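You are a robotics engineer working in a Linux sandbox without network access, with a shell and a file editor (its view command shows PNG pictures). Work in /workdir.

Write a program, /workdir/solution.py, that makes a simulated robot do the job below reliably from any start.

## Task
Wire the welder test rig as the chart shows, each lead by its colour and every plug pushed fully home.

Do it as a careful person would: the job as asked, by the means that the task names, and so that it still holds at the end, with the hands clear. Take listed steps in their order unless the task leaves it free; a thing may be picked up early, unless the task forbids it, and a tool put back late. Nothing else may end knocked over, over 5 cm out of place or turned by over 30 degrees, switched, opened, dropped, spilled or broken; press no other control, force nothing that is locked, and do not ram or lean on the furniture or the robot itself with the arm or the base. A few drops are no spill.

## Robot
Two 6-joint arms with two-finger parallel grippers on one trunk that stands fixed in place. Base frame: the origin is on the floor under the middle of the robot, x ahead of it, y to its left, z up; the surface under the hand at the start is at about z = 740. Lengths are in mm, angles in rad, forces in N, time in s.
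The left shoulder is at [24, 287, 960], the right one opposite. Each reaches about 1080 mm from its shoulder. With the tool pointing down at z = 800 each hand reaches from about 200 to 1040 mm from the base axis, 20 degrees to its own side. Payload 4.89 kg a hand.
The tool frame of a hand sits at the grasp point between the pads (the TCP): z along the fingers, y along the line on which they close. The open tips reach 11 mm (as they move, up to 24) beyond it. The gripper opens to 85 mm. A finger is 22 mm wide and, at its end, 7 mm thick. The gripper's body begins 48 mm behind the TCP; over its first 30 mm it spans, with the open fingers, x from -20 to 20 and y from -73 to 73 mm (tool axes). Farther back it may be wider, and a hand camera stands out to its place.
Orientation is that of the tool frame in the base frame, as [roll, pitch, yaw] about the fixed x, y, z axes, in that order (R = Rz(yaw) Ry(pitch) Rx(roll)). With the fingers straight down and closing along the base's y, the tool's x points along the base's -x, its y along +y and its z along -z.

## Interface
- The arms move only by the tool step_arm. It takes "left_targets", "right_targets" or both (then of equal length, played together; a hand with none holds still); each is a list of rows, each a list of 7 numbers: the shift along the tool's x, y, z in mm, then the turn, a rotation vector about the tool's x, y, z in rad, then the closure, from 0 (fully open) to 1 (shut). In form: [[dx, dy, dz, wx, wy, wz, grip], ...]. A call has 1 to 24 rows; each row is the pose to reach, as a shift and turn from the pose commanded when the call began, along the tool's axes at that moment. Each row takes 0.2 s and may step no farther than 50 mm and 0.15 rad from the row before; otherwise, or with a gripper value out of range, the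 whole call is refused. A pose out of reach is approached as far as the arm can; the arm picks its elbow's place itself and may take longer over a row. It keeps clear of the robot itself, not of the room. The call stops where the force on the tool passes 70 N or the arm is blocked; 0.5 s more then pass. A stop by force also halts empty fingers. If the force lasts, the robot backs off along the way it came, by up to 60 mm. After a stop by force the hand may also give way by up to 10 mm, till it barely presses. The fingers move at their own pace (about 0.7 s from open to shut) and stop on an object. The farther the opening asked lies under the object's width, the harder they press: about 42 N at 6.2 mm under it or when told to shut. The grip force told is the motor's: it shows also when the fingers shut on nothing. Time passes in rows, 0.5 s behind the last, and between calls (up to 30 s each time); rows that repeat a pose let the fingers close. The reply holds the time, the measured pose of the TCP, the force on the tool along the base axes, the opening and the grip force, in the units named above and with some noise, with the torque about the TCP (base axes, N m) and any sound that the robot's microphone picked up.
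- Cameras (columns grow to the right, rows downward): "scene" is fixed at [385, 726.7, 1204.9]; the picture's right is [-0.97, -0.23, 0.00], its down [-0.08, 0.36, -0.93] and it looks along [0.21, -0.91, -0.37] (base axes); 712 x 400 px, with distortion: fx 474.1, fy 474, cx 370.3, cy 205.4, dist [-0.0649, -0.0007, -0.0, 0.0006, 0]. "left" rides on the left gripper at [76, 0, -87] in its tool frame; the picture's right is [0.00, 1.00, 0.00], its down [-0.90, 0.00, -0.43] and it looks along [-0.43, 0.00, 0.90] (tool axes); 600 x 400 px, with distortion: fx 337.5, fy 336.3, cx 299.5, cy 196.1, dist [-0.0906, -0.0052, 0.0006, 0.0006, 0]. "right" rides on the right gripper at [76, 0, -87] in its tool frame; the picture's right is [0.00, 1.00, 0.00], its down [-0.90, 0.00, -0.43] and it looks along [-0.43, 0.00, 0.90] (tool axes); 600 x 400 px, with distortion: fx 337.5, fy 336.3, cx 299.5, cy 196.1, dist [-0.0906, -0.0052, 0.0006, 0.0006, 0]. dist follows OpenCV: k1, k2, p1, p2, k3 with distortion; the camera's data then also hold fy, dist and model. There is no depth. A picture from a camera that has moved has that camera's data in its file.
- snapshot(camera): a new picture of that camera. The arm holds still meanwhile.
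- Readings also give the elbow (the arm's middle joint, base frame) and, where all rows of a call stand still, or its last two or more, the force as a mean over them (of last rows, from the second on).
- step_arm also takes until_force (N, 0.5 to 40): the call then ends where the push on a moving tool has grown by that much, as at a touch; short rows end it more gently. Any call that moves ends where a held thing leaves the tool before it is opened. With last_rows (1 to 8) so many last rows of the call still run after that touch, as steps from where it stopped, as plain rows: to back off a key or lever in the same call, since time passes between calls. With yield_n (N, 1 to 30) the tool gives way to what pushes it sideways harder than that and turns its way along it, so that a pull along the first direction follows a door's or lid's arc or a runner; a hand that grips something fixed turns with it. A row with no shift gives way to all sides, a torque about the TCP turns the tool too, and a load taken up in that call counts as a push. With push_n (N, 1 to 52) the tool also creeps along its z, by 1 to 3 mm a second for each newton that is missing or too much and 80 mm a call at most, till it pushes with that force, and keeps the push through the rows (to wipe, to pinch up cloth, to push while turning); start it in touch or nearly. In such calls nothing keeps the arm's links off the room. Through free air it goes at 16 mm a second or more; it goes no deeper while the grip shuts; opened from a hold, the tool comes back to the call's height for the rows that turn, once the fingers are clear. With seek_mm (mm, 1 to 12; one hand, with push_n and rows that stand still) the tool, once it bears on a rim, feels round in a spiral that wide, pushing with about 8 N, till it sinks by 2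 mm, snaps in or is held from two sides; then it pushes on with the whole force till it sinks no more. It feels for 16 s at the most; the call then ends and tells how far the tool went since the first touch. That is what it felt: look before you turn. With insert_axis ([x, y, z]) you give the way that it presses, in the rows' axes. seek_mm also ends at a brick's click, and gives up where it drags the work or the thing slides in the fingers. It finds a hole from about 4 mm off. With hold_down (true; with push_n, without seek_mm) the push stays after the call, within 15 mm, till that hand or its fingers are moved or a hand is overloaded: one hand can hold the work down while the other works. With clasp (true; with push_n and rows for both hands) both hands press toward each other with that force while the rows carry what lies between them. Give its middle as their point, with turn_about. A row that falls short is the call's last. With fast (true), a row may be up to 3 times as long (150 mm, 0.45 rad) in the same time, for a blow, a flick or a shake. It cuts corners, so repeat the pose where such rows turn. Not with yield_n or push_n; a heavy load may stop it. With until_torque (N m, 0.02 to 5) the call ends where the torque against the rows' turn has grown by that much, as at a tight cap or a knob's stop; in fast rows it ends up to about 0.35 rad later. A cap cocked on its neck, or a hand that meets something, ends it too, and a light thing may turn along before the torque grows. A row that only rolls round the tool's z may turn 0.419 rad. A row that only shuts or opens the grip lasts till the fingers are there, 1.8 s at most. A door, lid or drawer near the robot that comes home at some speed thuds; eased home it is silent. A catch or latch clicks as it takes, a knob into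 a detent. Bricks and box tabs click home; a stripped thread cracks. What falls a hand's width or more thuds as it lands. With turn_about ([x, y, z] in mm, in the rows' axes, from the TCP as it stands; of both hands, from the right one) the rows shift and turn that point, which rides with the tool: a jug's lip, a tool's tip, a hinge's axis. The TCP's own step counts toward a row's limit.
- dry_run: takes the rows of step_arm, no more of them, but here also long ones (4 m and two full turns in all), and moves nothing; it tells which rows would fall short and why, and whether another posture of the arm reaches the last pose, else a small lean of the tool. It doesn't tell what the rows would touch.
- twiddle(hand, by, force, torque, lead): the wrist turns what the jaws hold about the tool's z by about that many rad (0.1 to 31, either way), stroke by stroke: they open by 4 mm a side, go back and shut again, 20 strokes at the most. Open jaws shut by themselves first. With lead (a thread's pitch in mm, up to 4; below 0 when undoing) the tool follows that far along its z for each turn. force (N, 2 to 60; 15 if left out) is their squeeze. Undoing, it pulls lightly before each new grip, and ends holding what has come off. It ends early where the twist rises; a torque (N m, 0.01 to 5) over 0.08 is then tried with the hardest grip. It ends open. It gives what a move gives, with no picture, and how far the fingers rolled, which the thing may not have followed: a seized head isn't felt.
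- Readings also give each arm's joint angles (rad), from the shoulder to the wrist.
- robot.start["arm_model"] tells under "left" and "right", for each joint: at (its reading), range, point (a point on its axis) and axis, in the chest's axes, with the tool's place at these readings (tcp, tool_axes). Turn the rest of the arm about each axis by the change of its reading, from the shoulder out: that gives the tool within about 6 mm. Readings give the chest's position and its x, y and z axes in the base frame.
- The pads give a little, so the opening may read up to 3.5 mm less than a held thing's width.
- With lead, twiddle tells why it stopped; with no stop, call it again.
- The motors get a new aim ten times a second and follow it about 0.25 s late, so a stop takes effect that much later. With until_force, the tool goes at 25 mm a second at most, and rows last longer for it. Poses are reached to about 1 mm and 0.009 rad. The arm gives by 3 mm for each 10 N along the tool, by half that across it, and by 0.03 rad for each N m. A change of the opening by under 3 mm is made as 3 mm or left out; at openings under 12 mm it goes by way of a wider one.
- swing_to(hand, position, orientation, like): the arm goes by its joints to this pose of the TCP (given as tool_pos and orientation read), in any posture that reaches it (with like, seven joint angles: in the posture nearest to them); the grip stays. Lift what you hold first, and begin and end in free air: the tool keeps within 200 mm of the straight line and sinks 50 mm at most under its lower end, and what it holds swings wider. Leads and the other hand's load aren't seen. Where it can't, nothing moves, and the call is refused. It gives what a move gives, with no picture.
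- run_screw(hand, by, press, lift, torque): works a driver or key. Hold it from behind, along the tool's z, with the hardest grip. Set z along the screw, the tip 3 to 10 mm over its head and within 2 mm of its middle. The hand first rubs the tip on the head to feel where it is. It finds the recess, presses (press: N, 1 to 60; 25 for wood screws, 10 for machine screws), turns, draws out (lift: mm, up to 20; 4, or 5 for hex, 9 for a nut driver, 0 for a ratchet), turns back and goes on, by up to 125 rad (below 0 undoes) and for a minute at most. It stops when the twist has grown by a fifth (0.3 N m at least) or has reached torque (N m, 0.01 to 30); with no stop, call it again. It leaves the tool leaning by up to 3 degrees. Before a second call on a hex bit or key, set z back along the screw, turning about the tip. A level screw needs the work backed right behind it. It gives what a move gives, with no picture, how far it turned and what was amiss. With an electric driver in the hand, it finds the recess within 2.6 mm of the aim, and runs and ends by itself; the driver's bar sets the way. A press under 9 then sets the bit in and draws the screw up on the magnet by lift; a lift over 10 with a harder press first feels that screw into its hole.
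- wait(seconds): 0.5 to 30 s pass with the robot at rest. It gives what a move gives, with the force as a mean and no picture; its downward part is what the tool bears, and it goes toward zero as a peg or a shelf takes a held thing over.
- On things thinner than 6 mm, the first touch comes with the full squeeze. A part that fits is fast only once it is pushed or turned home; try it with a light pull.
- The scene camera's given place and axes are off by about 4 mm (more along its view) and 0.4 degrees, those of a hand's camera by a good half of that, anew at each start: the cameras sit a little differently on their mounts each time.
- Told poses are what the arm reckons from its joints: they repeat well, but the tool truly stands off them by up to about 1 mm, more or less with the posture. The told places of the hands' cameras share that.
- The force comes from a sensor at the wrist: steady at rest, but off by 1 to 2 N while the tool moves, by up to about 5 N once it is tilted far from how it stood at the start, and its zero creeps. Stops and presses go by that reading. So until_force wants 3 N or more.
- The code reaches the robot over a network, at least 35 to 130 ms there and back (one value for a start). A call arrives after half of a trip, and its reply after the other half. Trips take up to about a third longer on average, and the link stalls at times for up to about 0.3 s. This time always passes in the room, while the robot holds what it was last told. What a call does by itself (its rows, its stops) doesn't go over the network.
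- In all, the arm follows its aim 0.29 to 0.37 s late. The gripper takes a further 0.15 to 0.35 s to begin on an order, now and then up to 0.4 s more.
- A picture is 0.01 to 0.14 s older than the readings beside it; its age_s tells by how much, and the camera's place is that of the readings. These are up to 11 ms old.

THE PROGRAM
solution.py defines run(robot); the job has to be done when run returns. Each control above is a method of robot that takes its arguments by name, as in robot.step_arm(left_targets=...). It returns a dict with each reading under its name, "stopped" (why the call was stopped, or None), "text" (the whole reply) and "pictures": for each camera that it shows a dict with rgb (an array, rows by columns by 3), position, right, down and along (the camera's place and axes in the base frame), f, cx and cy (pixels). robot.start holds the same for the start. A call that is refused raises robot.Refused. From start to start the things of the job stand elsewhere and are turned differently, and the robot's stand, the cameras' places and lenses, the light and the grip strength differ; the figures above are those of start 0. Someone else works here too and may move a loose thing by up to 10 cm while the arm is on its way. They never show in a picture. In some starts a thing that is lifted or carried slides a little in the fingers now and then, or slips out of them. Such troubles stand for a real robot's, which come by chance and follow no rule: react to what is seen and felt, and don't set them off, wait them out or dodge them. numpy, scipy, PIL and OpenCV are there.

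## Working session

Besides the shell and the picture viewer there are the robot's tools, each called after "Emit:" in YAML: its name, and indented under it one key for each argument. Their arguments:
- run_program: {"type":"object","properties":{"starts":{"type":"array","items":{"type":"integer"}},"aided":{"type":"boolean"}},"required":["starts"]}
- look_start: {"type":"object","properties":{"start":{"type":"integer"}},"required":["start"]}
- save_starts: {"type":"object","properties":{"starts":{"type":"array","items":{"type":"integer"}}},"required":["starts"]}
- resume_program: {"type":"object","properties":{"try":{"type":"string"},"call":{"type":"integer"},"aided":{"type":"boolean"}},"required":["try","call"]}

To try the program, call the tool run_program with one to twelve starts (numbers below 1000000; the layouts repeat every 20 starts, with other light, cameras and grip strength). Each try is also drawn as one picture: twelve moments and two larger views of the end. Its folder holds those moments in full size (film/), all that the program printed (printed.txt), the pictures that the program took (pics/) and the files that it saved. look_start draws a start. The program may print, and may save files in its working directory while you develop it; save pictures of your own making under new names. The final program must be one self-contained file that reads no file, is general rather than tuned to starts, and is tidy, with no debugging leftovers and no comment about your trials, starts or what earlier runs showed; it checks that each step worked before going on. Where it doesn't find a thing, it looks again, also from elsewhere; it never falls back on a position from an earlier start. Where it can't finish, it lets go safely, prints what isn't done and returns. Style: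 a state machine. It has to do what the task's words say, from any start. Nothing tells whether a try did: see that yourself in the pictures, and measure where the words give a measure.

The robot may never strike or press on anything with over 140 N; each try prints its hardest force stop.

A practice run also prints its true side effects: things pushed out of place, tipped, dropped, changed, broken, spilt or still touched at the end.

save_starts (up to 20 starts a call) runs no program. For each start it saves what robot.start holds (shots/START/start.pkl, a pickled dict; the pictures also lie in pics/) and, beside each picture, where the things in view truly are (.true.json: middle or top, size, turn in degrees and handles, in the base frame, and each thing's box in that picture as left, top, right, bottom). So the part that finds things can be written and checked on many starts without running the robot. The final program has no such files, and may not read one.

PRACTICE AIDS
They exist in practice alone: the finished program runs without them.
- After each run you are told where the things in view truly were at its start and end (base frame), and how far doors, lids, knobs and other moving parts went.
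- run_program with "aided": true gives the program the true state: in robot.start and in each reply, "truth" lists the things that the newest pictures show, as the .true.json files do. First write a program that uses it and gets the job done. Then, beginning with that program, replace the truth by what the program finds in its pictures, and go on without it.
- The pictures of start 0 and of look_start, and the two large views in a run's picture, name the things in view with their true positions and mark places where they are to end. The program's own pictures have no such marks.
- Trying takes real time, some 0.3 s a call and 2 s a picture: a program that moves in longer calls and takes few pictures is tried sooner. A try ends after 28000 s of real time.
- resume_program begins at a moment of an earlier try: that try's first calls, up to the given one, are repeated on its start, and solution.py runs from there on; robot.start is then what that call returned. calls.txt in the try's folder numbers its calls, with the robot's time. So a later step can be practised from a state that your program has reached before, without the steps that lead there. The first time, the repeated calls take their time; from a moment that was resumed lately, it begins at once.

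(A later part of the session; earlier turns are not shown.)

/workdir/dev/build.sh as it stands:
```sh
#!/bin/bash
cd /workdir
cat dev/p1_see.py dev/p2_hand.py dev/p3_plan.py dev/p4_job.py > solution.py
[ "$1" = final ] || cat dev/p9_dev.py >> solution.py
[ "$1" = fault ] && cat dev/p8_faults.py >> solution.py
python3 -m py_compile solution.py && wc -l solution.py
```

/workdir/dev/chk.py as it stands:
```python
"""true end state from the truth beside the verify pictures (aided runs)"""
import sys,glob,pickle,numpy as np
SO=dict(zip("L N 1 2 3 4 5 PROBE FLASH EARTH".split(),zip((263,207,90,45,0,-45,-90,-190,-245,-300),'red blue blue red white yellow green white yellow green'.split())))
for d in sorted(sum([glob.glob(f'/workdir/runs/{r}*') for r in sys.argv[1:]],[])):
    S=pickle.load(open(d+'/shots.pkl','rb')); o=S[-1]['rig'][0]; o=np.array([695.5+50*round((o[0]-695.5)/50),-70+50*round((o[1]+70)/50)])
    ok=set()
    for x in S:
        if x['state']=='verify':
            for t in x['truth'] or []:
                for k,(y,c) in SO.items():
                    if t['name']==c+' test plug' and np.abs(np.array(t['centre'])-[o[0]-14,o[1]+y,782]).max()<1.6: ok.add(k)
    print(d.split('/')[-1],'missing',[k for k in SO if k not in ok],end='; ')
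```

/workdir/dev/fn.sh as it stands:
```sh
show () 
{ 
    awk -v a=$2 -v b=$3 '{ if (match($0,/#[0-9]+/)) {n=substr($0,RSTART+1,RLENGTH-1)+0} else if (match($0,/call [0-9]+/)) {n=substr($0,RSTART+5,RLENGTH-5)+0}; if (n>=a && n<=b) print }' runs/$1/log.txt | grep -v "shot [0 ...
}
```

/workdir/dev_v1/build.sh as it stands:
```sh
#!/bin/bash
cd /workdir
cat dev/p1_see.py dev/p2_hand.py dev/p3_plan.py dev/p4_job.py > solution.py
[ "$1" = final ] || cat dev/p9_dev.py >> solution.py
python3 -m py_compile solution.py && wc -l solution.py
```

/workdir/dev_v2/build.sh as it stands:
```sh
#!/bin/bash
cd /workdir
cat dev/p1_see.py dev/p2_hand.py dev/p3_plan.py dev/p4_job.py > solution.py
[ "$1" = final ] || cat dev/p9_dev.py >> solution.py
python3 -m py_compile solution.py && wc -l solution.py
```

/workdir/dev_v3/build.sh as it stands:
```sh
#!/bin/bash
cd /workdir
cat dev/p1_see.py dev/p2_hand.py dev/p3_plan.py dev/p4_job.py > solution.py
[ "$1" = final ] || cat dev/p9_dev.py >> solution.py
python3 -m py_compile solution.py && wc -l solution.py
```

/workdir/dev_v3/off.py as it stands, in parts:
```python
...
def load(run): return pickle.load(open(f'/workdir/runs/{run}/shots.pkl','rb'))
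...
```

Emit:
run_program:
  starts: [342,544,1352,1453,1554,1655,1756,1857,1958,2059,2162,2264]
  aided: true

```text
start 342: the program ran to its end; ended at 792 s after 485 calls; force stops 0; side effects: none; picture: runs/015_start342/film.png
truly, at the start (base frame, mm): red test lead middle [419.0, -78.0, 743.0]; red test plug middle [528.0, -41.0, 748.0], turned -94.0 degrees; red test plug middle [526.0, -127.0, 747.0], turned -94.0 degrees; blue test lead middle [515.0, 214.0, 743.0]; blue test plug middle [631.0, 204.0, 747.0], turned -117.0 degrees; blue test plug middle [592.0, 127.0, 747.0], turned -117.0 degrees; green test lead middle [525.0, -459.0, 743.0]; green test plug middle [619.0, -390.0, 747.0], turned -76.0 degrees; green test plug middle [640.0, -474.0, 747.0], turned -76.0 degrees; white test lead middle [517.0, -49.0, 743.0]; white test plug middle [629.0, -17.0, 747.0], turned -96.0 degrees; white test plug middle [620.0, -103.0, 747.0], turned -96.0 degrees; yellow test lead middle [501.0, -251.0, 743.0]; yellow test plug middle [606.0, -202.0, 747.0], turned -87.0 degrees; yellow test plug middle [612.0, -288.0, 747.0], turned -87.0 degrees
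truly, at the end (base frame, mm): red test lead middle [588.0, 33.0, 767.0]; red test plug middle [681.0, 143.0, 782.0], turned -90.0 degrees; red test plug middle [681.0, -75.0, 782.0], turned -90.0 degrees; blue test lead middle [577.0, 28.0, 760.0]; blue test plug middle [681.0, 87.0, 782.0], turned -90.0 degrees; blue test plug middle [681.0, -30.0, 782.0], turned -90.0 degrees; green test lead middle [587.0, -314.0, 763.0]; green test plug middle [681.0, -210.0, 782.0], turned -90.0 degrees; green test plug middle [681.0, -420.0, 782.0], turned -90.0 degrees; white test lead middle [584.0, -212.0, 762.0]; white test plug middle [681.0, -120.0, 782.0], turned -90.0 degrees; white test plug middle [681.0, -310.0, 782.0], turned -90.0 degrees; yellow test lead middle [586.0, -265.0, 761.0]; yellow test plug middle [681.0, -165.0, 782.0], turned -90.0 degrees; yellow test plug middle [681.0, -365.0, 782.0], turned -90.0 degrees; knurled nut middle [600.0, 515.0, 746.0], turned -90.0 degrees
Chart: L red, N blue, 1 blue, 2 red, 3 white, 4 yellow, 5 green, PROBE white, FLASH yellow, EARTH green
A yellow plug is in 4.
A green plug is in 5.
A yellow plug is in FLASH.
A green plug is in EARTH.
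A white plug is in PROBE.
A white plug is in 3.
A blue plug is in 1.
A blue plug is in N.
A red plug is in L.
A red plug is in 2.
The rig is wired as the chart shows.

start 544: the program ran to its end; ended at 924 s after 579 calls; force stops 0; side effects: none; picture: runs/015_start544/film.png
truly, at the start (base frame, mm): red test lead middle [579.0, 71.0, 743.0]; red test plug middle [701.0, 86.0, 747.0], turned -100.0 degrees; red test plug middle [666.0, 0.0, 748.0], turned -104.0 degrees; blue test lead middle [662.0, 298.0, 743.0]; blue test plug middle [777.0, 282.0, 747.0], turned -120.0 degrees; blue test plug middle [734.0, 207.0, 747.0], turned -120.0 degrees; green test lead middle [588.0, -233.0, 743.0]; green test plug middle [693.0, -182.0, 747.0], turned -86.0 degrees; green test plug middle [699.0, -268.0, 747.0], turned -86.0 degrees; white test lead middle [658.0, 19.0, 743.0]; white test plug middle [774.0, 26.0, 747.0], turned -109.0 degrees; white test plug middle [748.0, -56.0, 747.0], turned -107.0 degrees; yellow test lead middle [677.0, -146.0, 744.0]; yellow test plug middle [791.0, -106.0, 747.0], turned -98.0 degrees; yellow test plug middle [779.0, -191.0, 747.0], turned -98.0 degrees
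truly, at the end (base frame, mm): red test lead middle [739.0, 134.0, 767.0]; red test plug middle [832.0, 243.0, 782.0], turned -90.0 degrees; red test plug middle [831.0, 25.0, 782.0], turned -90.0 degrees; blue test lead middle [727.0, 128.0, 761.0]; blue test plug middle [831.0, 187.0, 782.0], turned -90.0 degrees; blue test plug middle [831.0, 70.0, 782.0], turned -90.0 degrees; green test lead middle [738.0, -219.0, 761.0]; green test plug middle [831.0, -110.0, 782.0], turned -90.0 degrees; green test plug middle [831.0, -320.0, 782.0], turned -90.0 degrees; white test lead middle [734.0, -115.0, 761.0]; white test plug middle [831.0, -20.0, 782.0], turned -90.0 degrees; white test plug middle [831.0, -210.0, 782.0], turned -90.0 degrees; yellow test lead middle [735.0, -171.0, 764.0]; yellow test plug middle [831.0, -65.0, 782.0], turned -90.0 degrees; yellow test plug middle [831.0, -265.0, 782.0], turned -90.0 degrees
Chart: L red, N blue, 1 blue, 2 red, 3 white, 4 yellow, 5 green, PROBE white, FLASH yellow, EARTH green
A green plug is in EARTH.
A green plug is in 5.
A yellow plug is in FLASH.
A blue plug is in 1.
A blue plug is in N.
A white plug is in PROBE.
A white plug is in 3.
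A red plug is in 2.
A red plug is in L.
A yellow plug is in 4.
The rig is wired as the chart shows.

start 1352: the program ran to its end; ended at 753 s after 484 calls; force stops 0; side effects: none; picture: runs/015_start1352/film.png
truly, at the start (base frame, mm): red test lead middle [525.0, 133.0, 743.0]; red test plug middle [640.0, 152.0, 747.0], turned -102.0 degrees; red test plug middle [622.0, 68.0, 747.0], turned -102.0 degrees; blue test lead middle [428.0, 141.0, 743.0]; blue test plug middle [536.0, 188.0, 747.0], turned -88.0 degrees; blue test plug middle [537.0, 97.0, 747.0], turned -90.0 degrees; green test lead middle [502.0, -366.0, 743.0]; green test plug middle [567.0, -270.0, 747.0], turned -56.0 degrees; green test plug middle [615.0, -341.0, 747.0], turned -56.0 degrees; white test lead middle [513.0, 9.0, 743.0]; white test plug middle [629.0, 17.0, 747.0], turned -108.0 degrees; white test plug middle [602.0, -65.0, 747.0], turned -108.0 degrees; yellow test lead middle [461.0, -128.0, 743.0]; yellow test plug middle [577.0, -114.0, 747.0], turned -105.0 degrees; yellow test plug middle [555.0, -197.0, 747.0], turned -105.0 degrees; cotton wiping cloth middle [623.0, -623.0, 758.0], its own corners [[577.0, -619.0, 741.0], [630.0, -733.0, 756.0], [565.0, -662.0, 777.0], [698.0, -497.0, 743.0]], 22% lying open
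truly, at the end (base frame, mm): red test lead middle [590.0, 135.0, 761.0]; red test plug middle [682.0, 243.0, 782.0], turned -90.0 degrees; red test plug middle [681.0, 25.0, 782.0], turned -90.0 degrees; blue test lead middle [577.0, 127.0, 761.0]; blue test plug middle [681.0, 187.0, 782.0], turned -90.0 degrees; blue test plug middle [682.0, 70.0, 782.0], turned -90.0 degrees; green test lead middle [586.0, -215.0, 765.0]; green test plug middle [681.0, -110.0, 782.0], turned -90.0 degrees; green test plug middle [681.0, -320.0, 782.0], turned -90.0 degrees; white test lead middle [584.0, -117.0, 761.0]; white test plug middle [681.0, -20.0, 782.0], turned -90.0 degrees; white test plug middle [681.0, -210.0, 782.0], turned -90.0 degrees; yellow test lead middle [586.0, -165.0, 761.0]; yellow test plug middle [681.0, -65.0, 782.0], turned -90.0 degrees; cotton wiping cloth middle [623.0, -623.0, 758.0], its own corners [[577.0, -619.0, 741.0], [630.0, -733.0, 756.0], [565.0, -662.0, 777.0], [698.0, -497.0, 743.0]], 22% lying open
Chart: L red, N blue, 1 blue, 2 red, 3 white, 4 yellow, 5 green, PROBE white, FLASH yellow, EARTH green
A red plug is in L.
A yellow plug is in FLASH.
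A green plug is in EARTH.
A white plug is in PROBE.
A yellow plug is in 4.
A green plug is in 5.
A white plug is in 3.
A red plug is in 2.
A blue plug is in 1.
A blue plug is in N.
The rig is wired as the chart shows.

start 1453: the program ran to its end; ended at 711 s after 482 calls; force stops 0; side effects: none; picture: runs/015_start1453/film.png
truly, at the start (base frame, mm): red test lead middle [533.0, 250.0, 743.0]; red test plug middle [649.0, 257.0, 747.0], turned -108.0 degrees; red test plug middle [622.0, 175.0, 747.0], turned -108.0 degrees; blue test lead middle [448.0, 286.0, 740.0]; blue test plug middle [563.0, 305.0, 747.0], turned -102.0 degrees; blue test plug middle [545.0, 222.0, 748.0], turned -101.0 degrees; green test lead middle [572.0, -266.0, 743.0]; green test plug middle [663.0, -194.0, 747.0], turned -73.0 degrees; green test plug middle [688.0, -276.0, 747.0], turned -73.0 degrees; white test lead middle [606.0, 115.0, 748.0]; white test plug middle [698.0, 195.0, 747.0], turned -81.0 degrees; white test plug middle [712.0, 111.0, 747.0], turned -81.0 degrees; yellow test lead middle [589.0, 38.0, 743.0]; yellow test plug middle [705.0, 35.0, 747.0], turned -113.0 degrees; yellow test plug middle [672.0, -44.0, 747.0], turned -113.0 degrees; ribbed handle middle [790.0, 710.0, 786.0], turned -90.0 degrees
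truly, at the end (base frame, mm): red test lead middle [640.0, 235.0, 761.0]; red test plug middle [732.0, 343.0, 782.0], turned -90.0 degrees; red test plug middle [731.0, 125.0, 782.0], turned -91.0 degrees; blue test lead middle [627.0, 227.0, 761.0]; blue test plug middle [731.0, 287.0, 782.0], turned -90.0 degrees; blue test plug middle [731.0, 170.0, 782.0], turned -90.0 degrees; green test lead middle [637.0, -114.0, 763.0]; green test plug middle [731.0, -10.0, 782.0], turned -90.0 degrees; green test plug middle [731.0, -220.0, 782.0], turned -90.0 degrees; white test lead middle [636.0, -25.0, 768.0]; white test plug middle [731.0, 80.0, 782.0], turned -90.0 degrees; white test plug middle [731.0, -110.0, 782.0], turned -90.0 degrees; yellow test lead middle [636.0, -65.0, 761.0]; yellow test plug middle [731.0, 35.0, 782.0], turned -90.0 degrees; yellow test plug middle [731.0, -165.0, 782.0], turned -90.0 degrees; cotton wiping cloth middle [673.0, -523.0, 758.0], its own corners [[627.0, -519.0, 741.0], [680.0, -633.0, 756.0], [615.0, -562.0, 777.0], [748.0, -397.0, 743.0]], 22% lying open
Chart: L red, N blue, 1 blue, 2 red, 3 white, 4 yellow, 5 green, PROBE white, FLASH yellow, EARTH green
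A yellow plug is in FLASH.
A yellow plug is in 4.
A green plug is in 5.
A green plug is in EARTH.
A white plug is in PROBE.
A white plug is in 3.
A red plug is in L.
A red plug is in 2.
A blue plug is in 1.
A blue plug is in N.
The rig is wired as the chart shows.

start 1554: the program ran to its end; ended at 743 s after 481 calls; force stops 0; side effects: none; picture: runs/015_start1554/film.png
truly, at the start (base frame, mm): red test lead middle [686.0, 17.0, 743.0]; red test plug middle [792.0, 64.0, 747.0], turned -88.0 degrees; red test plug middle [795.0, -22.0, 747.0], turned -88.0 degrees; blue test lead middle [655.0, 108.0, 743.0]; blue test plug middle [736.0, 191.0, 747.0], turned -66.0 degrees; blue test plug middle [771.0, 113.0, 747.0], turned -66.0 degrees; green test lead middle [667.0, -464.0, 743.0]; green test plug middle [766.0, -403.0, 747.0], turned -80.0 degrees; green test plug middle [780.0, -488.0, 747.0], turned -80.0 degrees; white test lead middle [683.0, -84.0, 743.0]; white test plug middle [801.0, -80.0, 747.0], turned -109.0 degrees; white test plug middle [769.0, -161.0, 747.0], turned -110.0 degrees; yellow test lead middle [604.0, -121.0, 744.0]; yellow test plug middle [718.0, -130.0, 747.0], turned -113.0 degrees; yellow test plug middle [691.0, -194.0, 747.0], turned -111.0 degrees
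truly, at the end (base frame, mm): red test lead middle [739.0, 34.0, 761.0]; red test plug middle [831.0, 143.0, 782.0], turned -90.0 degrees; red test plug middle [831.0, -75.0, 782.0], turned -90.0 degrees; blue test lead middle [727.0, 28.0, 762.0]; blue test plug middle [831.0, 87.0, 782.0], turned -90.0 degrees; blue test plug middle [831.0, -30.0, 782.0], turned -90.0 degrees; green test lead middle [738.0, -314.0, 760.0]; green test plug middle [831.0, -420.0, 782.0], turned -90.0 degrees; white test lead middle [734.0, -215.0, 760.0]; white test plug middle [831.0, -120.0, 782.0], turned -90.0 degrees; white test plug middle [831.0, -310.0, 782.0], turned -90.0 degrees; yellow test lead middle [735.0, -265.0, 763.0]; yellow test plug middle [831.0, -365.0, 782.0], turned -90.0 degrees
Chart: L red, N blue, 1 blue, 2 red, 3 white, 4 yellow, 5 green, PROBE white, FLASH yellow, EARTH green
A green plug is in 5.
A green plug is in EARTH.
A yellow plug is in FLASH.
A white plug is in PROBE.
A yellow plug is in 4.
A white plug is in 3.
A red plug is in 2.
A red plug is in L.
A blue plug is in 1.
A blue plug is in N.
The rig is wired as the chart shows.

start 1655: the program ran to its end; ended at 702 s after 458 calls; force stops 0; side effects: none; picture: runs/015_start1655/film.png
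truly, at the start (base frame, mm): red test lead middle [467.0, -24.0, 744.0]; red test plug middle [578.0, 10.0, 747.0], turned -95.0 degrees; red test plug middle [571.0, -76.0, 747.0], turned -95.0 degrees; blue test lead middle [499.0, 228.0, 743.0]; blue test plug middle [616.0, 228.0, 747.0], turned -112.0 degrees; blue test plug middle [584.0, 148.0, 747.0], turned -112.0 degrees; green test lead middle [481.0, -391.0, 743.0]; green test plug middle [548.0, -295.0, 747.0], turned -57.0 degrees; green test plug middle [595.0, -367.0, 747.0], turned -57.0 degrees; white test lead middle [461.0, -66.0, 743.0]; white test plug middle [570.0, -24.0, 747.0], turned -90.0 degrees; white test plug middle [568.0, -110.0, 747.0], turned -91.0 degrees; yellow test lead middle [519.0, -268.0, 743.0]; yellow test plug middle [629.0, -232.0, 747.0], turned -94.0 degrees; yellow test plug middle [624.0, -318.0, 747.0], turned -94.0 degrees
truly, at the end (base frame, mm): red test lead middle [588.0, 84.0, 767.0]; red test plug middle [682.0, 193.0, 782.0], turned -90.0 degrees; red test plug middle [681.0, -25.0, 782.0], turned -91.0 degrees; blue test lead middle [577.0, 78.0, 761.0]; blue test plug middle [681.0, 137.0, 782.0], turned -90.0 degrees; blue test plug middle [681.0, 20.0, 782.0], turned -90.0 degrees; green test lead middle [588.0, -258.0, 763.0]; green test plug middle [681.0, -160.0, 782.0], turned -90.0 degrees; green test plug middle [681.0, -370.0, 782.0], turned -91.0 degrees; white test lead middle [584.0, -165.0, 761.0]; white test plug middle [681.0, -70.0, 782.0], turned -90.0 degrees; yellow test lead middle [588.0, -228.0, 762.0]; yellow test plug middle [681.0, -115.0, 782.0], turned -90.0 degrees; yellow test plug middle [681.0, -315.0, 782.0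], turned -90.0 degrees; knurled nut middle [600.0, 565.0, 746.0], turned -90.0 degrees; knurled nut middle [656.0, 565.0, 746.0], turned -90.0 degrees
Chart: L red, N blue, 1 blue, 2 red, 3 white, 4 yellow, 5 green, PROBE white, FLASH yellow, EARTH green
A blue plug is in 1.
A blue plug is in N.
A green plug is in EARTH.
A green plug is in 5.
A yellow plug is in FLASH.
A yellow plug is in 4.
A white plug is in PROBE.
A white plug is in 3.
A red plug is in L.
A red plug is in 2.
The rig is wired as the chart shows.

start 1756: the program ran to its end; ended at 753 s after 501 calls; force stops 0; side effects: none; picture: runs/015_start1756/film.png
truly, at the start (base frame, mm): red test lead middle [527.0, -22.0, 743.0]; red test plug middle [613.0, 56.0, 747.0], turned -69.0 degrees; red test plug middle [643.0, -24.0, 747.0], turned -69.0 degrees; blue test lead middle [572.0, 219.0, 743.0]; blue test plug middle [687.0, 199.0, 747.0], turned -122.0 degrees; blue test plug middle [642.0, 125.0, 747.0], turned -122.0 degrees; green test lead middle [556.0, -258.0, 743.0]; green test plug middle [672.0, -244.0, 747.0], turned -105.0 degrees; green test plug middle [650.0, -327.0, 747.0], turned -105.0 degrees; white test lead middle [644.0, 64.0, 743.0]; white test plug middle [759.0, 47.0, 747.0], turned -120.0 degrees; white test plug middle [715.0, -27.0, 747.0], turned -120.0 degrees; yellow test lead middle [610.0, -113.0, 743.0]; yellow test plug middle [724.0, -91.0, 747.0], turned -101.0 degrees; yellow test plug middle [708.0, -176.0, 747.0], turned -101.0 degrees
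truly, at the end (base frame, mm): red test lead middle [688.0, 133.0, 766.0]; red test plug middle [781.0, 243.0, 782.0], turned -90.0 degrees; red test plug middle [781.0, 25.0, 782.0], turned -90.0 degrees; blue test lead middle [677.0, 129.0, 761.0]; blue test plug middle [782.0, 187.0, 782.0], turned -90.0 degrees; blue test plug middle [781.0, 70.0, 782.0], turned -90.0 degrees; green test lead middle [687.0, -214.0, 762.0]; green test plug middle [781.0, -110.0, 782.0], turned -90.0 degrees; green test plug middle [781.0, -320.0, 782.0], turned -90.0 degrees; white test lead middle [684.0, -112.0, 762.0]; white test plug middle [781.0, -20.0, 782.0], turned -90.0 degrees; white test plug middle [781.0, -210.0, 782.0], turned -90.0 degrees; yellow test lead middle [686.0, -164.0, 761.0]; yellow test plug middle [781.0, -65.0, 782.0], turned -90.0 degrees; yellow test plug middle [781.0, -265.0, 782.0], turned -90.0 degrees; knurled nut middle [700.0, 615.0, 746.0], turned -90.0 degrees
Chart: L red, N blue, 1 blue, 2 red, 3 white, 4 yellow, 5 green, PROBE white, FLASH yellow, EARTH green
A yellow plug is in 4.
A green plug is in 5.
A yellow plug is in FLASH.
A green plug is in EARTH.
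A blue plug is in N.
A white plug is in PROBE.
A blue plug is in 1.
A white plug is in 3.
A red plug is in L.
A red plug is in 2.
The rig is wired as the chart shows.

start 1857: the program ran to its end; ended at 855 s after 531 calls; force stops 0; side effects: none; picture: runs/015_start1857/film.png
truly, at the start (base frame, mm): red test lead middle [647.0, 191.0, 743.0]; red test plug middle [748.0, 248.0, 747.0], turned -82.0 degrees; red test plug middle [759.0, 163.0, 747.0], turned -82.0 degrees; blue test lead middle [613.0, 333.0, 743.0]; blue test plug middle [700.0, 411.0, 747.0], turned -70.0 degrees; blue test plug middle [730.0, 330.0, 747.0], turned -70.0 degrees; green test lead middle [670.0, -226.0, 743.0]; green test plug middle [761.0, -153.0, 747.0], turned -73.0 degrees; green test plug middle [785.0, -236.0, 747.0], turned -73.0 degrees; white test lead middle [688.0, 23.0, 743.0]; white test plug middle [762.0, 113.0, 747.0], turned -61.0 degrees; white test plug middle [803.0, 38.0, 747.0], turned -61.0 degrees; yellow test lead middle [584.0, 6.0, 743.0]; yellow test plug middle [670.0, 84.0, 747.0], turned -69.0 degrees; yellow test plug middle [701.0, 5.0, 748.0], turned -70.0 degrees
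truly, at the end (base frame, mm): red test lead middle [740.0, 235.0, 761.0]; red test plug middle [832.0, 343.0, 782.0], turned -90.0 degrees; red test plug middle [831.0, 125.0, 782.0], turned -90.0 degrees; blue test lead middle [727.0, 227.0, 761.0]; blue test plug middle [831.0, 287.0, 782.0], turned -90.0 degrees; blue test plug middle [832.0, 170.0, 782.0], turned -90.0 degrees; green test lead middle [738.0, -115.0, 760.0]; green test plug middle [831.0, -10.0, 782.0], turned -90.0 degrees; green test plug middle [831.0, -220.0, 782.0], turned -90.0 degrees; white test lead middle [737.0, -26.0, 763.0]; white test plug middle [831.0, 80.0, 782.0], turned -90.0 degrees; white test plug middle [831.0, -110.0, 781.0], turned -90.0 degrees; yellow test lead middle [736.0, -66.0, 761.0]; yellow test plug middle [831.0, 35.0, 782.0], turned -90.0 degrees; yellow test plug middle [831.0, -165.0, 782.0], turned -90.0 degrees
Chart: L red, N blue, 1 blue, 2 red, 3 white, 4 yellow, 5 green, PROBE white, FLASH yellow, EARTH green
A red plug is in L.
A green plug slipped out of the fingers.
A green plug slipped out of the fingers.
A green plug is in EARTH.
A green plug is in 5.
A yellow plug is in FLASH.
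A red plug is in 2.
A yellow plug is in 4.
A blue plug is in 1.
A blue plug is in N.
A white plug is in 3.
A white plug is in PROBE.
The rig is wired as the chart shows.

start 1958: the program ran to its end; ended at 798 s after 513 calls; force stops 0; side effects: none; picture: runs/015_start1958/film.png
truly, at the start (base frame, mm): red test lead middle [591.0, 140.0, 743.0]; red test plug middle [695.0, 191.0, 747.0], turned -85.0 degrees; red test plug middle [703.0, 106.0, 747.0], turned -85.0 degrees; blue test lead middle [521.0, 262.0, 742.0]; blue test plug middle [619.0, 325.0, 747.0], turned -79.0 degrees; blue test plug middle [635.0, 241.0, 747.0], turned -79.0 degrees; green test lead middle [603.0, -210.0, 743.0]; green test plug middle [719.0, -200.0, 747.0], turned -107.0 degrees; green test plug middle [694.0, -282.0, 747.0], turned -107.0 degrees; white test lead middle [569.0, 48.0, 744.0]; white test plug middle [685.0, 60.0, 747.0], turned -106.0 degrees; white test plug middle [662.0, -24.0, 748.0], turned -107.0 degrees; yellow test lead middle [609.0, -53.0, 743.0]; yellow test plug middle [723.0, -73.0, 747.0], turned -121.0 degrees; yellow test plug middle [678.0, -146.0, 747.0], turned -122.0 degrees
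truly, at the end (base frame, mm): red test lead middle [690.0, 184.0, 761.0]; red test plug middle [782.0, 293.0, 782.0], turned -90.0 degrees; red test plug middle [781.0, 75.0, 782.0], turned -90.0 degrees; blue test lead middle [677.0, 177.0, 761.0]; blue test plug middle [781.0, 237.0, 782.0], turned -90.0 degrees; blue test plug middle [781.0, 120.0, 782.0], turned -90.0 degrees; green test lead middle [687.0, -162.0, 765.0]; green test plug middle [781.0, -60.0, 782.0], turned -90.0 degrees; green test plug middle [781.0, -270.0, 782.0], turned -90.0 degrees; white test lead middle [684.0, -64.0, 762.0]; white test plug middle [781.0, 30.0, 782.0], turned -90.0 degrees; white test plug middle [781.0, -160.0, 782.0], turned -90.0 degrees; yellow test lead middle [686.0, -115.0, 761.0]; yellow test plug middle [781.0, -15.0, 782.0], turned -90.0 degrees; yellow test plug middle [781.0, -215.0, 782.0], turned -90.0 degrees; cotton wiping cloth middle [723.0, -573.0, 758.0], its own corners [[677.0, -569.0, 741.0], [730.0, -683.0, 756.0], [665.0, -612.0, 777.0], [798.0, -447.0, 743.0]], 22% lying open
Chart: L red, N blue, 1 blue, 2 red, 3 white, 4 yellow, 5 green, PROBE white, FLASH yellow, EARTH green
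A red plug slipped out of the fingers.
A red plug is in L.
A yellow plug is in FLASH.
A white plug is in 3.
A red plug is in 2.
A white plug is in PROBE.
A yellow plug is in 4.
A blue plug is in 1.
A blue plug is in N.
A green plug is in EARTH.
A green plug is in 5.
The rig is wired as the chart shows.

start 2059: the program ran to its end; ended at 685 s after 458 calls; force stops 0; side effects: none; picture: runs/015_start2059/film.png
truly, at the start (base frame, mm): red test lead middle [486.0, 67.0, 743.0]; red test plug middle [569.0, 149.0, 747.0], turned -67.0 degrees; red test plug middle [602.0, 69.0, 747.0], turned -67.0 degrees; blue test lead middle [466.0, 273.0, 743.0]; blue test plug middle [571.0, 323.0, 747.0], turned -86.0 degrees; blue test plug middle [577.0, 238.0, 747.0], turned -86.0 degrees; green test lead middle [476.0, -309.0, 743.0]; green test plug middle [574.0, -246.0, 747.0], turned -79.0 degrees; green test plug middle [590.0, -330.0, 747.0], turned -79.0 degrees; white test lead middle [543.0, -8.0, 747.0]; white test plug middle [656.0, 19.0, 747.0], turned -101.0 degrees; white test plug middle [639.0, -66.0, 747.0], turned -101.0 degrees; yellow test lead middle [424.0, -100.0, 742.0]; yellow test plug middle [521.0, -36.0, 747.0], turned -78.0 degrees; yellow test plug middle [539.0, -120.0, 747.0], turned -78.0 degrees; ribbed handle middle [740.0, 610.0, 786.0], turned -90.0 degrees
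truly, at the end (base frame, mm): red test lead middle [590.0, 135.0, 762.0]; red test plug middle [681.0, 243.0, 782.0], turned -90.0 degrees; red test plug middle [681.0, 25.0, 782.0], turned -91.0 degrees; blue test lead middle [577.0, 128.0, 761.0]; blue test plug middle [681.0, 187.0, 782.0], turned -90.0 degrees; blue test plug middle [681.0, 70.0, 782.0], turned -90.0 degrees; green test lead middle [588.0, -215.0, 760.0]; green test plug middle [681.0, -110.0, 782.0], turned -90.0 degrees; green test plug middle [681.0, -320.0, 782.0], turned -90.0 degrees; white test lead middle [585.0, -116.0, 761.0]; white test plug middle [681.0, -20.0, 782.0], turned -90.0 degrees; white test plug middle [681.0, -210.0, 782.0], turned -90.0 degrees; yellow test lead middle [586.0, -166.0, 761.0]; yellow test plug middle [681.0, -65.0, 782.0], turned -90.0 degrees; yellow test plug middle [681.0, -265.0, 782.0], turned -90.0 degrees; cotton wiping cloth middle [623.0, -623.0, 758.0], its own corners [[577.0, -619.0, 741.0], [630.0, -733.0, 756.0], [565.0, -662.0, 777.0], [698.0, -497.0, 743.0]], 22% lying open
Chart: L red, N blue, 1 blue, 2 red, 3 white, 4 yellow, 5 green, PROBE white, FLASH yellow, EARTH green
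A red plug is in L.
A green plug is in EARTH.
A green plug is in 5.
A yellow plug is in FLASH.
A white plug is in PROBE.
A yellow plug is in 4.
A white plug is in 3.
A red plug is in 2.
A blue plug is in 1.
A blue plug is in N.
The rig is wired as the chart shows.

start 2162: the program ran to its end; ended at 719 s after 460 calls; force stops 0; side effects: none; picture: runs/015_start2162/film.png
truly, at the start (base frame, mm): red test lead middle [419.0, -78.0, 743.0]; red test plug middle [528.0, -41.0, 748.0], turned -94.0 degrees; red test plug middle [526.0, -127.0, 747.0], turned -94.0 degrees; blue test lead middle [515.0, 214.0, 743.0]; blue test plug middle [631.0, 204.0, 747.0], turned -117.0 degrees; blue test plug middle [592.0, 127.0, 747.0], turned -117.0 degrees; green test lead middle [525.0, -459.0, 743.0]; green test plug middle [619.0, -390.0, 747.0], turned -76.0 degrees; green test plug middle [640.0, -473.0, 747.0], turned -76.0 degrees; white test lead middle [517.0, -49.0, 743.0]; white test plug middle [629.0, -17.0, 747.0], turned -96.0 degrees; white test plug middle [620.0, -102.0, 747.0], turned -96.0 degrees; yellow test lead middle [501.0, -251.0, 743.0]; yellow test plug middle [606.0, -202.0, 747.0], turned -87.0 degrees; yellow test plug middle [612.0, -287.0, 747.0], turned -87.0 degrees; cotton wiping cloth middle [623.0, -723.0, 758.0], its own corners [[577.0, -719.0, 741.0], [630.0, -833.0, 756.0], [565.0, -762.0, 777.0], [698.0, -597.0, 743.0]], 22% lying open
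truly, at the end (base frame, mm): red test lead middle [588.0, 33.0, 766.0]; red test plug middle [681.0, 143.0, 782.0], turned -90.0 degrees; red test plug middle [681.0, -75.0, 782.0], turned -90.0 degrees; blue test lead middle [577.0, 28.0, 760.0]; blue test plug middle [681.0, 87.0, 782.0], turned -90.0 degrees; blue test plug middle [681.0, -30.0, 782.0], turned -90.0 degrees; green test lead middle [587.0, -314.0, 762.0]; green test plug middle [681.0, -210.0, 782.0], turned -90.0 degrees; green test plug middle [681.0, -420.0, 782.0], turned -90.0 degrees; white test lead middle [584.0, -214.0, 762.0]; white test plug middle [681.0, -120.0, 782.0], turned -90.0 degrees; yellow test lead middle [586.0, -265.0, 761.0]; yellow test plug middle [681.0, -165.0, 782.0], turned -90.0 degrees; yellow test plug middle [681.0, -365.0, 782.0], turned -90.0 degrees; knurled nut middle [600.0, 515.0, 746.0], turned -90.0 degrees; knurled nut middle [656.0, 515.0, 746.0], turned -90.0 degrees
Chart: L red, N blue, 1 blue, 2 red, 3 white, 4 yellow, 5 green, PROBE white, FLASH yellow, EARTH green
A yellow plug is in 4.
A green plug is in 5.
A yellow plug is in FLASH.
A green plug is in EARTH.
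A white plug is in PROBE.
A white plug is in 3.
A blue plug is in 1.
A blue plug is in N.
A red plug is in L.
A red plug is in 2.
The rig is wired as the chart shows.

start 2264: the program ran to its end; ended at 1033 s after 603 calls; force stops 0; side effects: none; picture: runs/015_start2264/film.png
truly, at the start (base frame, mm): red test lead middle [579.0, 71.0, 743.0]; red test plug middle [701.0, 86.0, 747.0], turned -100.0 degrees; red test plug middle [666.0, 0.0, 748.0], turned -104.0 degrees; blue test lead middle [662.0, 298.0, 743.0]; blue test plug middle [777.0, 282.0, 747.0], turned -120.0 degrees; blue test plug middle [734.0, 207.0, 747.0], turned -120.0 degrees; green test lead middle [588.0, -233.0, 743.0]; green test plug middle [693.0, -182.0, 747.0], turned -86.0 degrees; green test plug middle [699.0, -268.0, 747.0], turned -86.0 degrees; white test lead middle [658.0, 19.0, 743.0]; white test plug middle [774.0, 26.0, 747.0], turned -109.0 degrees; white test plug middle [748.0, -56.0, 747.0], turned -107.0 degrees; yellow test lead middle [677.0, -146.0, 744.0]; yellow test plug middle [791.0, -106.0, 747.0], turned -98.0 degrees; yellow test plug middle [779.0, -191.0, 747.0], turned -98.0 degrees
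truly, at the end (base frame, mm): red test lead middle [739.0, 135.0, 767.0]; red test plug middle [832.0, 243.0, 782.0], turned -90.0 degrees; red test plug middle [831.0, 25.0, 782.0], turned -90.0 degrees; blue test lead middle [727.0, 128.0, 761.0]; blue test plug middle [832.0, 187.0, 782.0], turned -90.0 degrees; blue test plug middle [831.0, 70.0, 782.0], turned -90.0 degrees; green test lead middle [738.0, -220.0, 761.0]; green test plug middle [831.0, -110.0, 782.0], turned -90.0 degrees; green test plug middle [831.0, -320.0, 782.0], turned -90.0 degrees; white test lead middle [734.0, -115.0, 760.0]; white test plug middle [831.0, -20.0, 782.0], turned -90.0 degrees; white test plug middle [831.0, -210.0, 782.0], turned -91.0 degrees; yellow test lead middle [735.0, -170.0, 764.0]; yellow test plug middle [831.0, -65.0, 782.0], turned -90.0 degrees; yellow test plug middle [831.0, -265.0, 782.0], turned -90.0 degrees
Chart: L red, N blue, 1 blue, 2 red, 3 white, 4 yellow, 5 green, PROBE white, FLASH yellow, EARTH green
A green plug is in EARTH.
A green plug is in 5.
A yellow plug is in FLASH.
A blue plug is in 1.
A blue plug is in N.
A white plug is in PROBE.
A white plug is in 3.
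A red plug is in 2.
A red plug is in L.
A yellow plug is in 4.
The rig is wired as the chart shows.
```

```bash
cd /workdir; python dev/chk.py 015 2>&1 | cut -c1-160; python dev/s.py $(ls runs | grep ^015) | grep -E "==|views|SEARCH|STOP|TRAVEL|MISM|thud|pop|[4-9][0-9]N|FAIL|REGRIP" | cut -c1-240; python dev/s.py 015_start2264 | tail -8 | cut -c1-240
```

```text
015_start1352 missing []; 015_start1453 missing []; 015_start1554 missing []; 015_start1655 missing []; 015_start1756 missing []; 015_start1857 missing []; 015_
== 015_start1352
== 015_start1453
[196|s46] <PROBE s48 y9 s0.96 c-1.0> STOP(carry#217) held d(0.1,0.0,0) s0.80 enter7/6N snap push7/19N so-0.4
== 015_start1554
== 015_start1655
[321|s70] <3 s72 y48 s0.90 c-1.0> STOP(carry#342) STOP(carry#343) held d(0.7,-0.2,0) s0.79 enter8/11N snap push5/20N so0.5
== 015_start1756
[429|s94] <2 s96 y-55 s0.86 c5.6> GRASP-FAIL
== 015_start1857
[71|s22] <EARTH s24 y16 s0.97 c-1.0> CARRY-FAIL
[92|s28] <EARTH s30 y17 s0.93 c-1.0> CARRY-FAIL
[451|s101] <PROBE s103 y31 s0.97 c8.0> PULL_FREE@462s106 STOP(pull_free#475)
== 015_start1958
[30|s14] <L s16 y5 s0.94 c-1.0> STOP(carry#49) STOP(carry#50) CARRY-FAIL
== 015_start2059
== 015_start2162
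== 015_start2264
[236|s54] <PROBE s56 y-17 s0.95 c-1.0> held d(-0.8,0.1,0) s0.80 enter7/7N push10/31N so4.0 so4.1 so3.5 REGRIP@286s64 snap push8/26N so-0.1
[500|s114] <4 s116 y63 s0.95 c0.5> STOP(grasp#517) STOP(carry#519) STOP(carry#520) STOP(carry#521) CARRY-FAIL PUT_DOWN@521s120
== 015_start342
== 015_start544
[476|s114] <4 s116 y66 s0.99 c0.4> STOP(carry#495) STOP(carry#496) STOP(carry#497) CARRY-FAIL PUT_DOWN@497s120
[344|s73] <L s75 y-10 s0.94 c8.0> <4 s78 y23 s0.98 c8.0> <2 s81 y-31 s0.94 c0.0> held d(-0.8,1.3,0) s0.88 enter7/7N snap push7/20N so-0.3
[398|s87] <4 s89 y23 s0.97 c8.0> <L s92 y-10 s0.91 c8.0> PULL_FREE@416s95
[431|s98] <L s100 y66 s0.81 c-1.0> held d(-1.3,1.3,0) s0.71 enter7/8N snap push8/23N so-0.5
[473|s106] <4 s108 y23 s0.98 c8.0> PULL_FREE@484s111
[500|s114] <4 s116 y63 s0.95 c0.5> STOP(grasp#517) STOP(carry#519) STOP(carry#520) STOP(carry#521) CARRY-FAIL PUT_DOWN@521s120
[525|s120] <4 s122 y60 s0.87 c0.2> PULL_FREE@536s125
[551|s128] <4 s130 y81 s0.95 c-1.0> held d(-0.2,0.0,-0) s0.80 enter7/9N snap push7/22N so0.0
[592|s136] VERIFY@592s136 so-0.1 so0.0 so0.3 so0.1 so-0.4 so-0.3 so-0.1 so-0.3 so0.0 so-0.2 FINISH@602s140 real 1202
```

```bash
cd /workdir && python dev/chk.py 015 2>&1 | tr ';' '\n' | grep -v "missing \[\]"; . dev/fn.sh; show 015_start544 488 502 | cut -c1-130; show 015_start2264 514 525 | cut -c1-130; show 015_start1857 86 91| cut -c1-130; show 015_start1958 46 51 | cut -c1-160; python - <<'EOF'
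import pickle,cv2,numpy as np
rows=[]
for run,idx in (('015_start544',[111,116,119,122]),('015_start2264',[111,116,119,122])):
    S=pickle.load(open(f'runs/{run}/shots.pkl','rb')); ims=[]
    for i in idx:
        im=S[i]['pic']['rgb'][:,:,::-1].copy(); cv2.putText(im,f"{run[-3:]} {i} {S[i]['state']}",(5,25),0,0.8,(0,0,255),2); ims.append(cv2.resize(im,None,fx=.7,fy=.7,interpolation=cv2.INTER_AREA))
    rows.append(np.hstack(ims))
cv2.imwrite('tmp/a.png',np.vstack(rows))
EOF
```

```text
 
      #488 r [ 683.5 -201.7  834.5] F[ 0.8 -0.2 -0.3] w28.5   
      #490 r [ 690.2 -188.4  773.4] F[ 0.9 -0.9 -0.1] w28.5   
      #491 r [ 690.4 -187.5  769.3] F[ 0.2 -0.5 -0.6] w28.5   
      #492 r [ 690.4 -186.7  765.7] F[ 0.4 -0.4 -0.2] w28.5   
      #493 r [ 690.4 -186.6  766.1] F[ 0.9 -0.5 -0.7] w15.3   
carry call 493 t=769 shot=120
      #494 r [ 690.6 -186.5  770.5] F[ 0.1 -0.3 -0.7] w15.3   
      #495 r [ 687.8 -195.8  777.2] F[4.9 3.  0.2] w15.3  STOP stopped in row 2 (right hand): the force on the tool changed by as 
      #496 r [ 688.3 -198.1  779.2] F[5.3 3.1 1. ] w15.3  STOP stopped in row 1 (right hand): the force on the tool changed by as 
      #497 r [ 688.2 -199.1  781. ] F[6.3 3.2 0.3] w15.3  STOP stopped in row 1 (right hand): the force on the tool changed by as 
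put_down call 497 t=774 shot=120
      #498 r [ 697.7 -193.6  778.7] F[-0.4 -0.9 -0.4] w15.3   
      #499 r [ 697.7 -193.9  766.6] F[ 0.5 -0.7 -0.2] w15.3   
      #500 r [ 697.7 -193.9  766.6] F[ 0.7 -0.5  0.1] w45.3   
      #501 r [ 687.4 -216.3  863.8] F[ 0.5 -1.  -0.3] w45.3   
survey call 501 t=783 shot=120
      #514 r [ 692.7 -187.   773.8] F[0.5 1.8 0.8] w28.1   
      #515 r [ 693.4 -185.6  769.4] F[0.5 1.6 0.6] w28.1   
      #516 r [ 694.6 -185.2  766.4] F[0.  1.8 0.6] w28.1   
      #517 r [ 694.6 -185.1  766.5] F[-0.2  1.9  1.2] w14.4  STOP stopped in row 3 (right hand): the held thing left the tool; the
carry call 517 t=863 shot=120
      #518 r [ 694.5 -185.1  770.6] F[ 0.6  1.9 -0.2] w14.4   
      #519 r [ 691.4 -194.9  776.7] F[5.3 4.7 1.9] w14.4  STOP stopped in row 2 (right hand): the force on the tool changed by as 
      #520 r [ 691.8 -197.   780.3] F[5.8 5.4 1.5] w14.4  STOP stopped in row 1 (right hand): the force on the tool changed by as 
      #521 r [ 691.5 -197.8  780.7] F[5.6 5.7 1.5] w14.4  STOP stopped in row 1 (right hand): the force on the tool changed by as 
put_down call 521 t=868 shot=120
      #522 r [ 700.6 -186.7  781.6] F[0.  1.2 0.1] w14.4   
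      #523 r [ 700.3 -186.9  768. ] F[0.1 1.2 0.7] w14.0   
      #524 r [ 700.3 -186.9  767.9] F[0.6 1.5 1. ] w45.4   
      #525 r [ 688.5 -209.8  864.3] F[0.7 1.9 0.8] w45.4   
survey call 525 t=878 shot=120
      #86 r [ 778.5 -238.2  769.2] F[-0.9  0.3  0.3] w27.6   
      #87 r [ 778.5 -238.   766.4] F[-0.7  0.1  0.6] w27.6   
      #88 r [ 778.4 -238.   766.4] F[-0.3  0.   0.4] w14.7   
carry call 88 t=136 shot=28
      #89 r [ 778.5 -238.1  770.6] F[-0.4 -0.1 -0.1] w14.7   
      #90 r [ 752.8 -240.7  780.6] F[-0.2  0.1  4.5] w0.0   
      #91 r [ 752.8 -240.8  780.7] F[-0.5 -0.2  0. ] w8.1   
      #46 l [687.3 190.7 766.6] F[ 0.   0.9 -0.6] w27.9   
      #47 l [687.3 190.6 766.6] F[-0.4  1.4 -0.7] w14.7   
carry call 47 t=70 shot=20
      #48 l [687.8 190.1 770.6] F[-0.4  1.1 -1.7] w14.7   
      #49 l [670.1 188.1 780.1] F[0.2 0.5 1.5] w0.0  STOP stopped in row 2 (left hand): the held thing left the tool; the commanded pose is now the measured one
      #50 l [670.2 189.  780.3] F[-0.9  0.4  1.4] w0.0  STOP stopped in row 1 (left hand): the held thing left the tool; the commanded pose is now the measured 
      #51 l [670.3 188.9 780.2] F[-0.3  0.6  1. ] w0.0   
```

View /workdir/tmp/a.png

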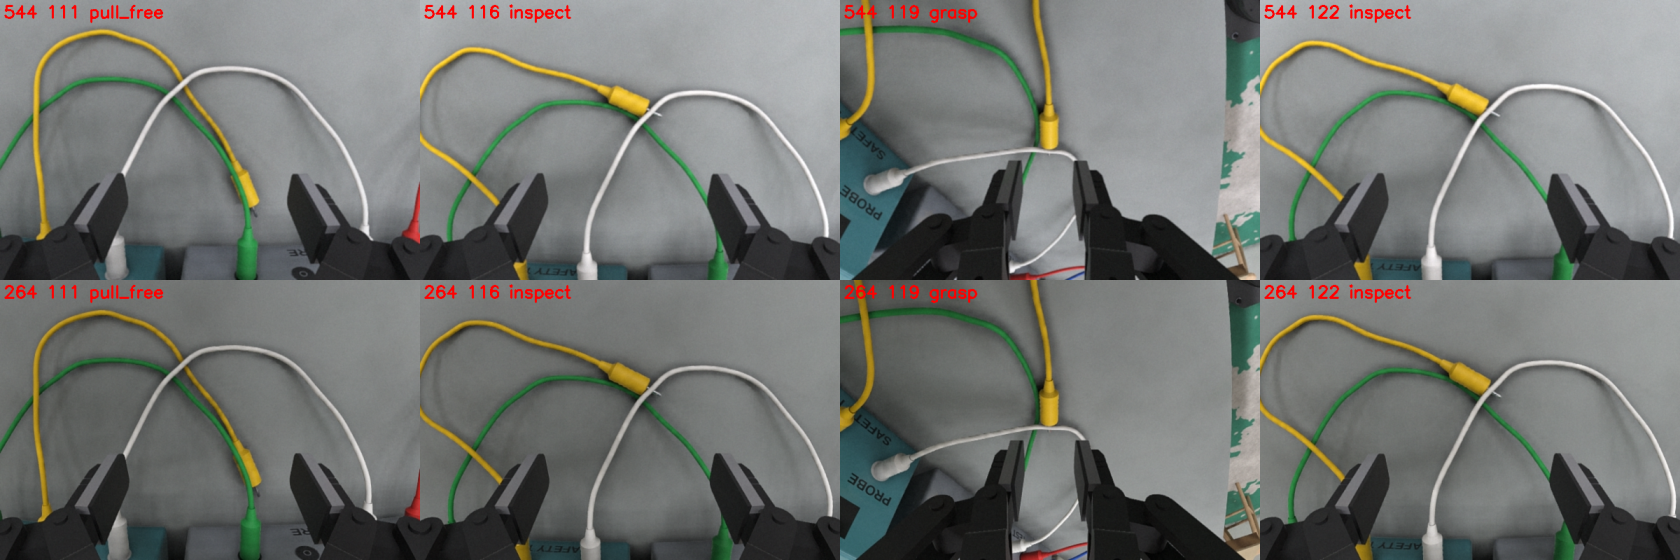

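```bash
cd /workdir && cat > dev/t23.py <<'EOF'
"""things that moved between two shots while no hand touched anything"""
import pickle,glob,sys,numpy as np
for a in sys.argv[1:]:
  for r in sorted(glob.glob(f'/workdir/runs/{a}*')):
    S=pickle.load(open(r+'/shots.pkl','rb')); last={}
    for i,x in enumerate(S):
        if i and S[i-1]['state'] in('grasp','aim','release','pull_free') and x['state']!=S[i-1]['state'] or x['state'] in ('aim','release'): last={}
        T=x['truth']; T=T['things'] if isinstance(T,dict) else T or []
        for t in T:
            if 'plug' in t['name'] or 'nut' in t['name']: continue
            c=np.array(t['centre'])
            if t['name'] in last and np.linalg.norm(c-last[t['name']])>8: print(r[-13:],i,x['state'],t['name'],last[t['name']],c)
            last[t['name']]=c
EOF
python dev/t23.py 011 012 013 014 015 | head -20
```

```text
(no output)
```

```bash
cd /workdir && dev/build.sh final && cp solution.py dev_v6/solution_final.py && grep -n -i -E "truth|open\(|pickle|debug|trial|start [0-9]|TODO" solution.py; sed -n '/    def choose/,/    def grasp/p' solution.py
```

```text
1574 solution.py
    def choose(self):
        """Go on with the move that promises the least trouble."""
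        def trouble(move):
            tries = times_among(move.plug, self.failures + self.pulls)
            return move.harm + move.cost + RETRY_COST * tries

        move = self.move = min(self.moves, key=trouble)
        failures, pulls = times_among(move.plug, self.failures), times_among(move.plug, self.pulls)
        if failures + pulls >= MOST_TRIES:
            print("No plug can be taken any more.")
            return State.FINISH
        self.take_hand(move.plug.centre, self.hand.sockets[move.socket])
        if move.grasp is None:
            return State.INSPECT
        cost = move.cost + RETRY_COST * failures * (failures > pulls)
        if cost >= NO_WAY or move.plug.colour in self.snagged:
            return State.PULL_FREE
        return State.GRASP

    def inspect(self):
        """Measure the chosen plug and the cables around it from close by, and plan its grasp."""
        move, rig = self.move, self.hand.rig
        views = self.hand.look_around(move.plug.centre)
        plug = locate_plug(views, rig, move.plug)
        if plug is None:
            self.failures.append(move.plug)
            return State.PULL_FREE if times_among(move.plug, self.failures) > 2 else State.SURVEY
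        cables = cable_balls(views, rig, plug, CABLE_LEVELS, plug.centre, 56.0)
        move.plug = plug
        move.grasp = best_grasp(plug_grasps(plug, rig), rig, self.clutter(move, cables))
        move.cost = move.grasp.cost - 1.0 * (move.grasp.cost < NO_WAY)
        return State.CHOOSE

    # ------------------------------------------------------------ getting hold of it

    def pull_free(self):
        """Draw a plug that can't be taken where it lies into the open by its cable."""
        hand, rig, plug = self.hand, self.hand.rig, self.move.plug
        middle = plug.point(-80.0)
        views = hand.look_around(middle)
        path = trace_cable(views, rig, plug)
        cables = cable_balls(views, rig, plug, CABLE_LEVELS, middle, 130.0)
        own = np.linalg.norm((cables[:, None, :3] - path) * [1, 1, 0.5], axis=2).min(axis=1) < 6.0
        clutter = self.clutter(self.move, cables[~own])
        under = np.flatnonzero(views[0].covered(plug.colour, path) > 0.9).max(initial=0)
        candidates = cable_grasps(path, cable_evidence(views, plug.colour, path), under, rig)
        grasp = best_grasp(candidates, rig, clutter, CABLE_WIDTH)
        least = CABLE_STEP * under + 60.0 if plug.colour in self.snagged else 0.0
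        self.snagged.discard(plug.colour)
        self.pulls.append(plug)
        if grasp.cost >= NO_WAY or not hand.travel(grasp.position - 90.0 * grasp.axes[:, 2],
                                                   grasp.axes, grasp.opening):
            return State.SURVEY
        if self.descend(grasp):
            hand.grip(0.0)
            if 1.0 < hand.width < 1.5 * CABLE_WIDTH:
                path = path[:np.argmin(np.linalg.norm(path - grasp.position, axis=1)) + 1]
                anchor = self.other_end(self.move).point(-PLUG_TAIL)
                pull = best_pull(plug, path, anchor, least, rig, clutter)
                hand.move(hand.aim + 6.0 * UP, stride=6.0)
                hand.move(hand.aim + pull, stride=5.0, until_force=5.0)
        self.let_go(100.0)
        return State.SURVEY

    def grasp(self):
```

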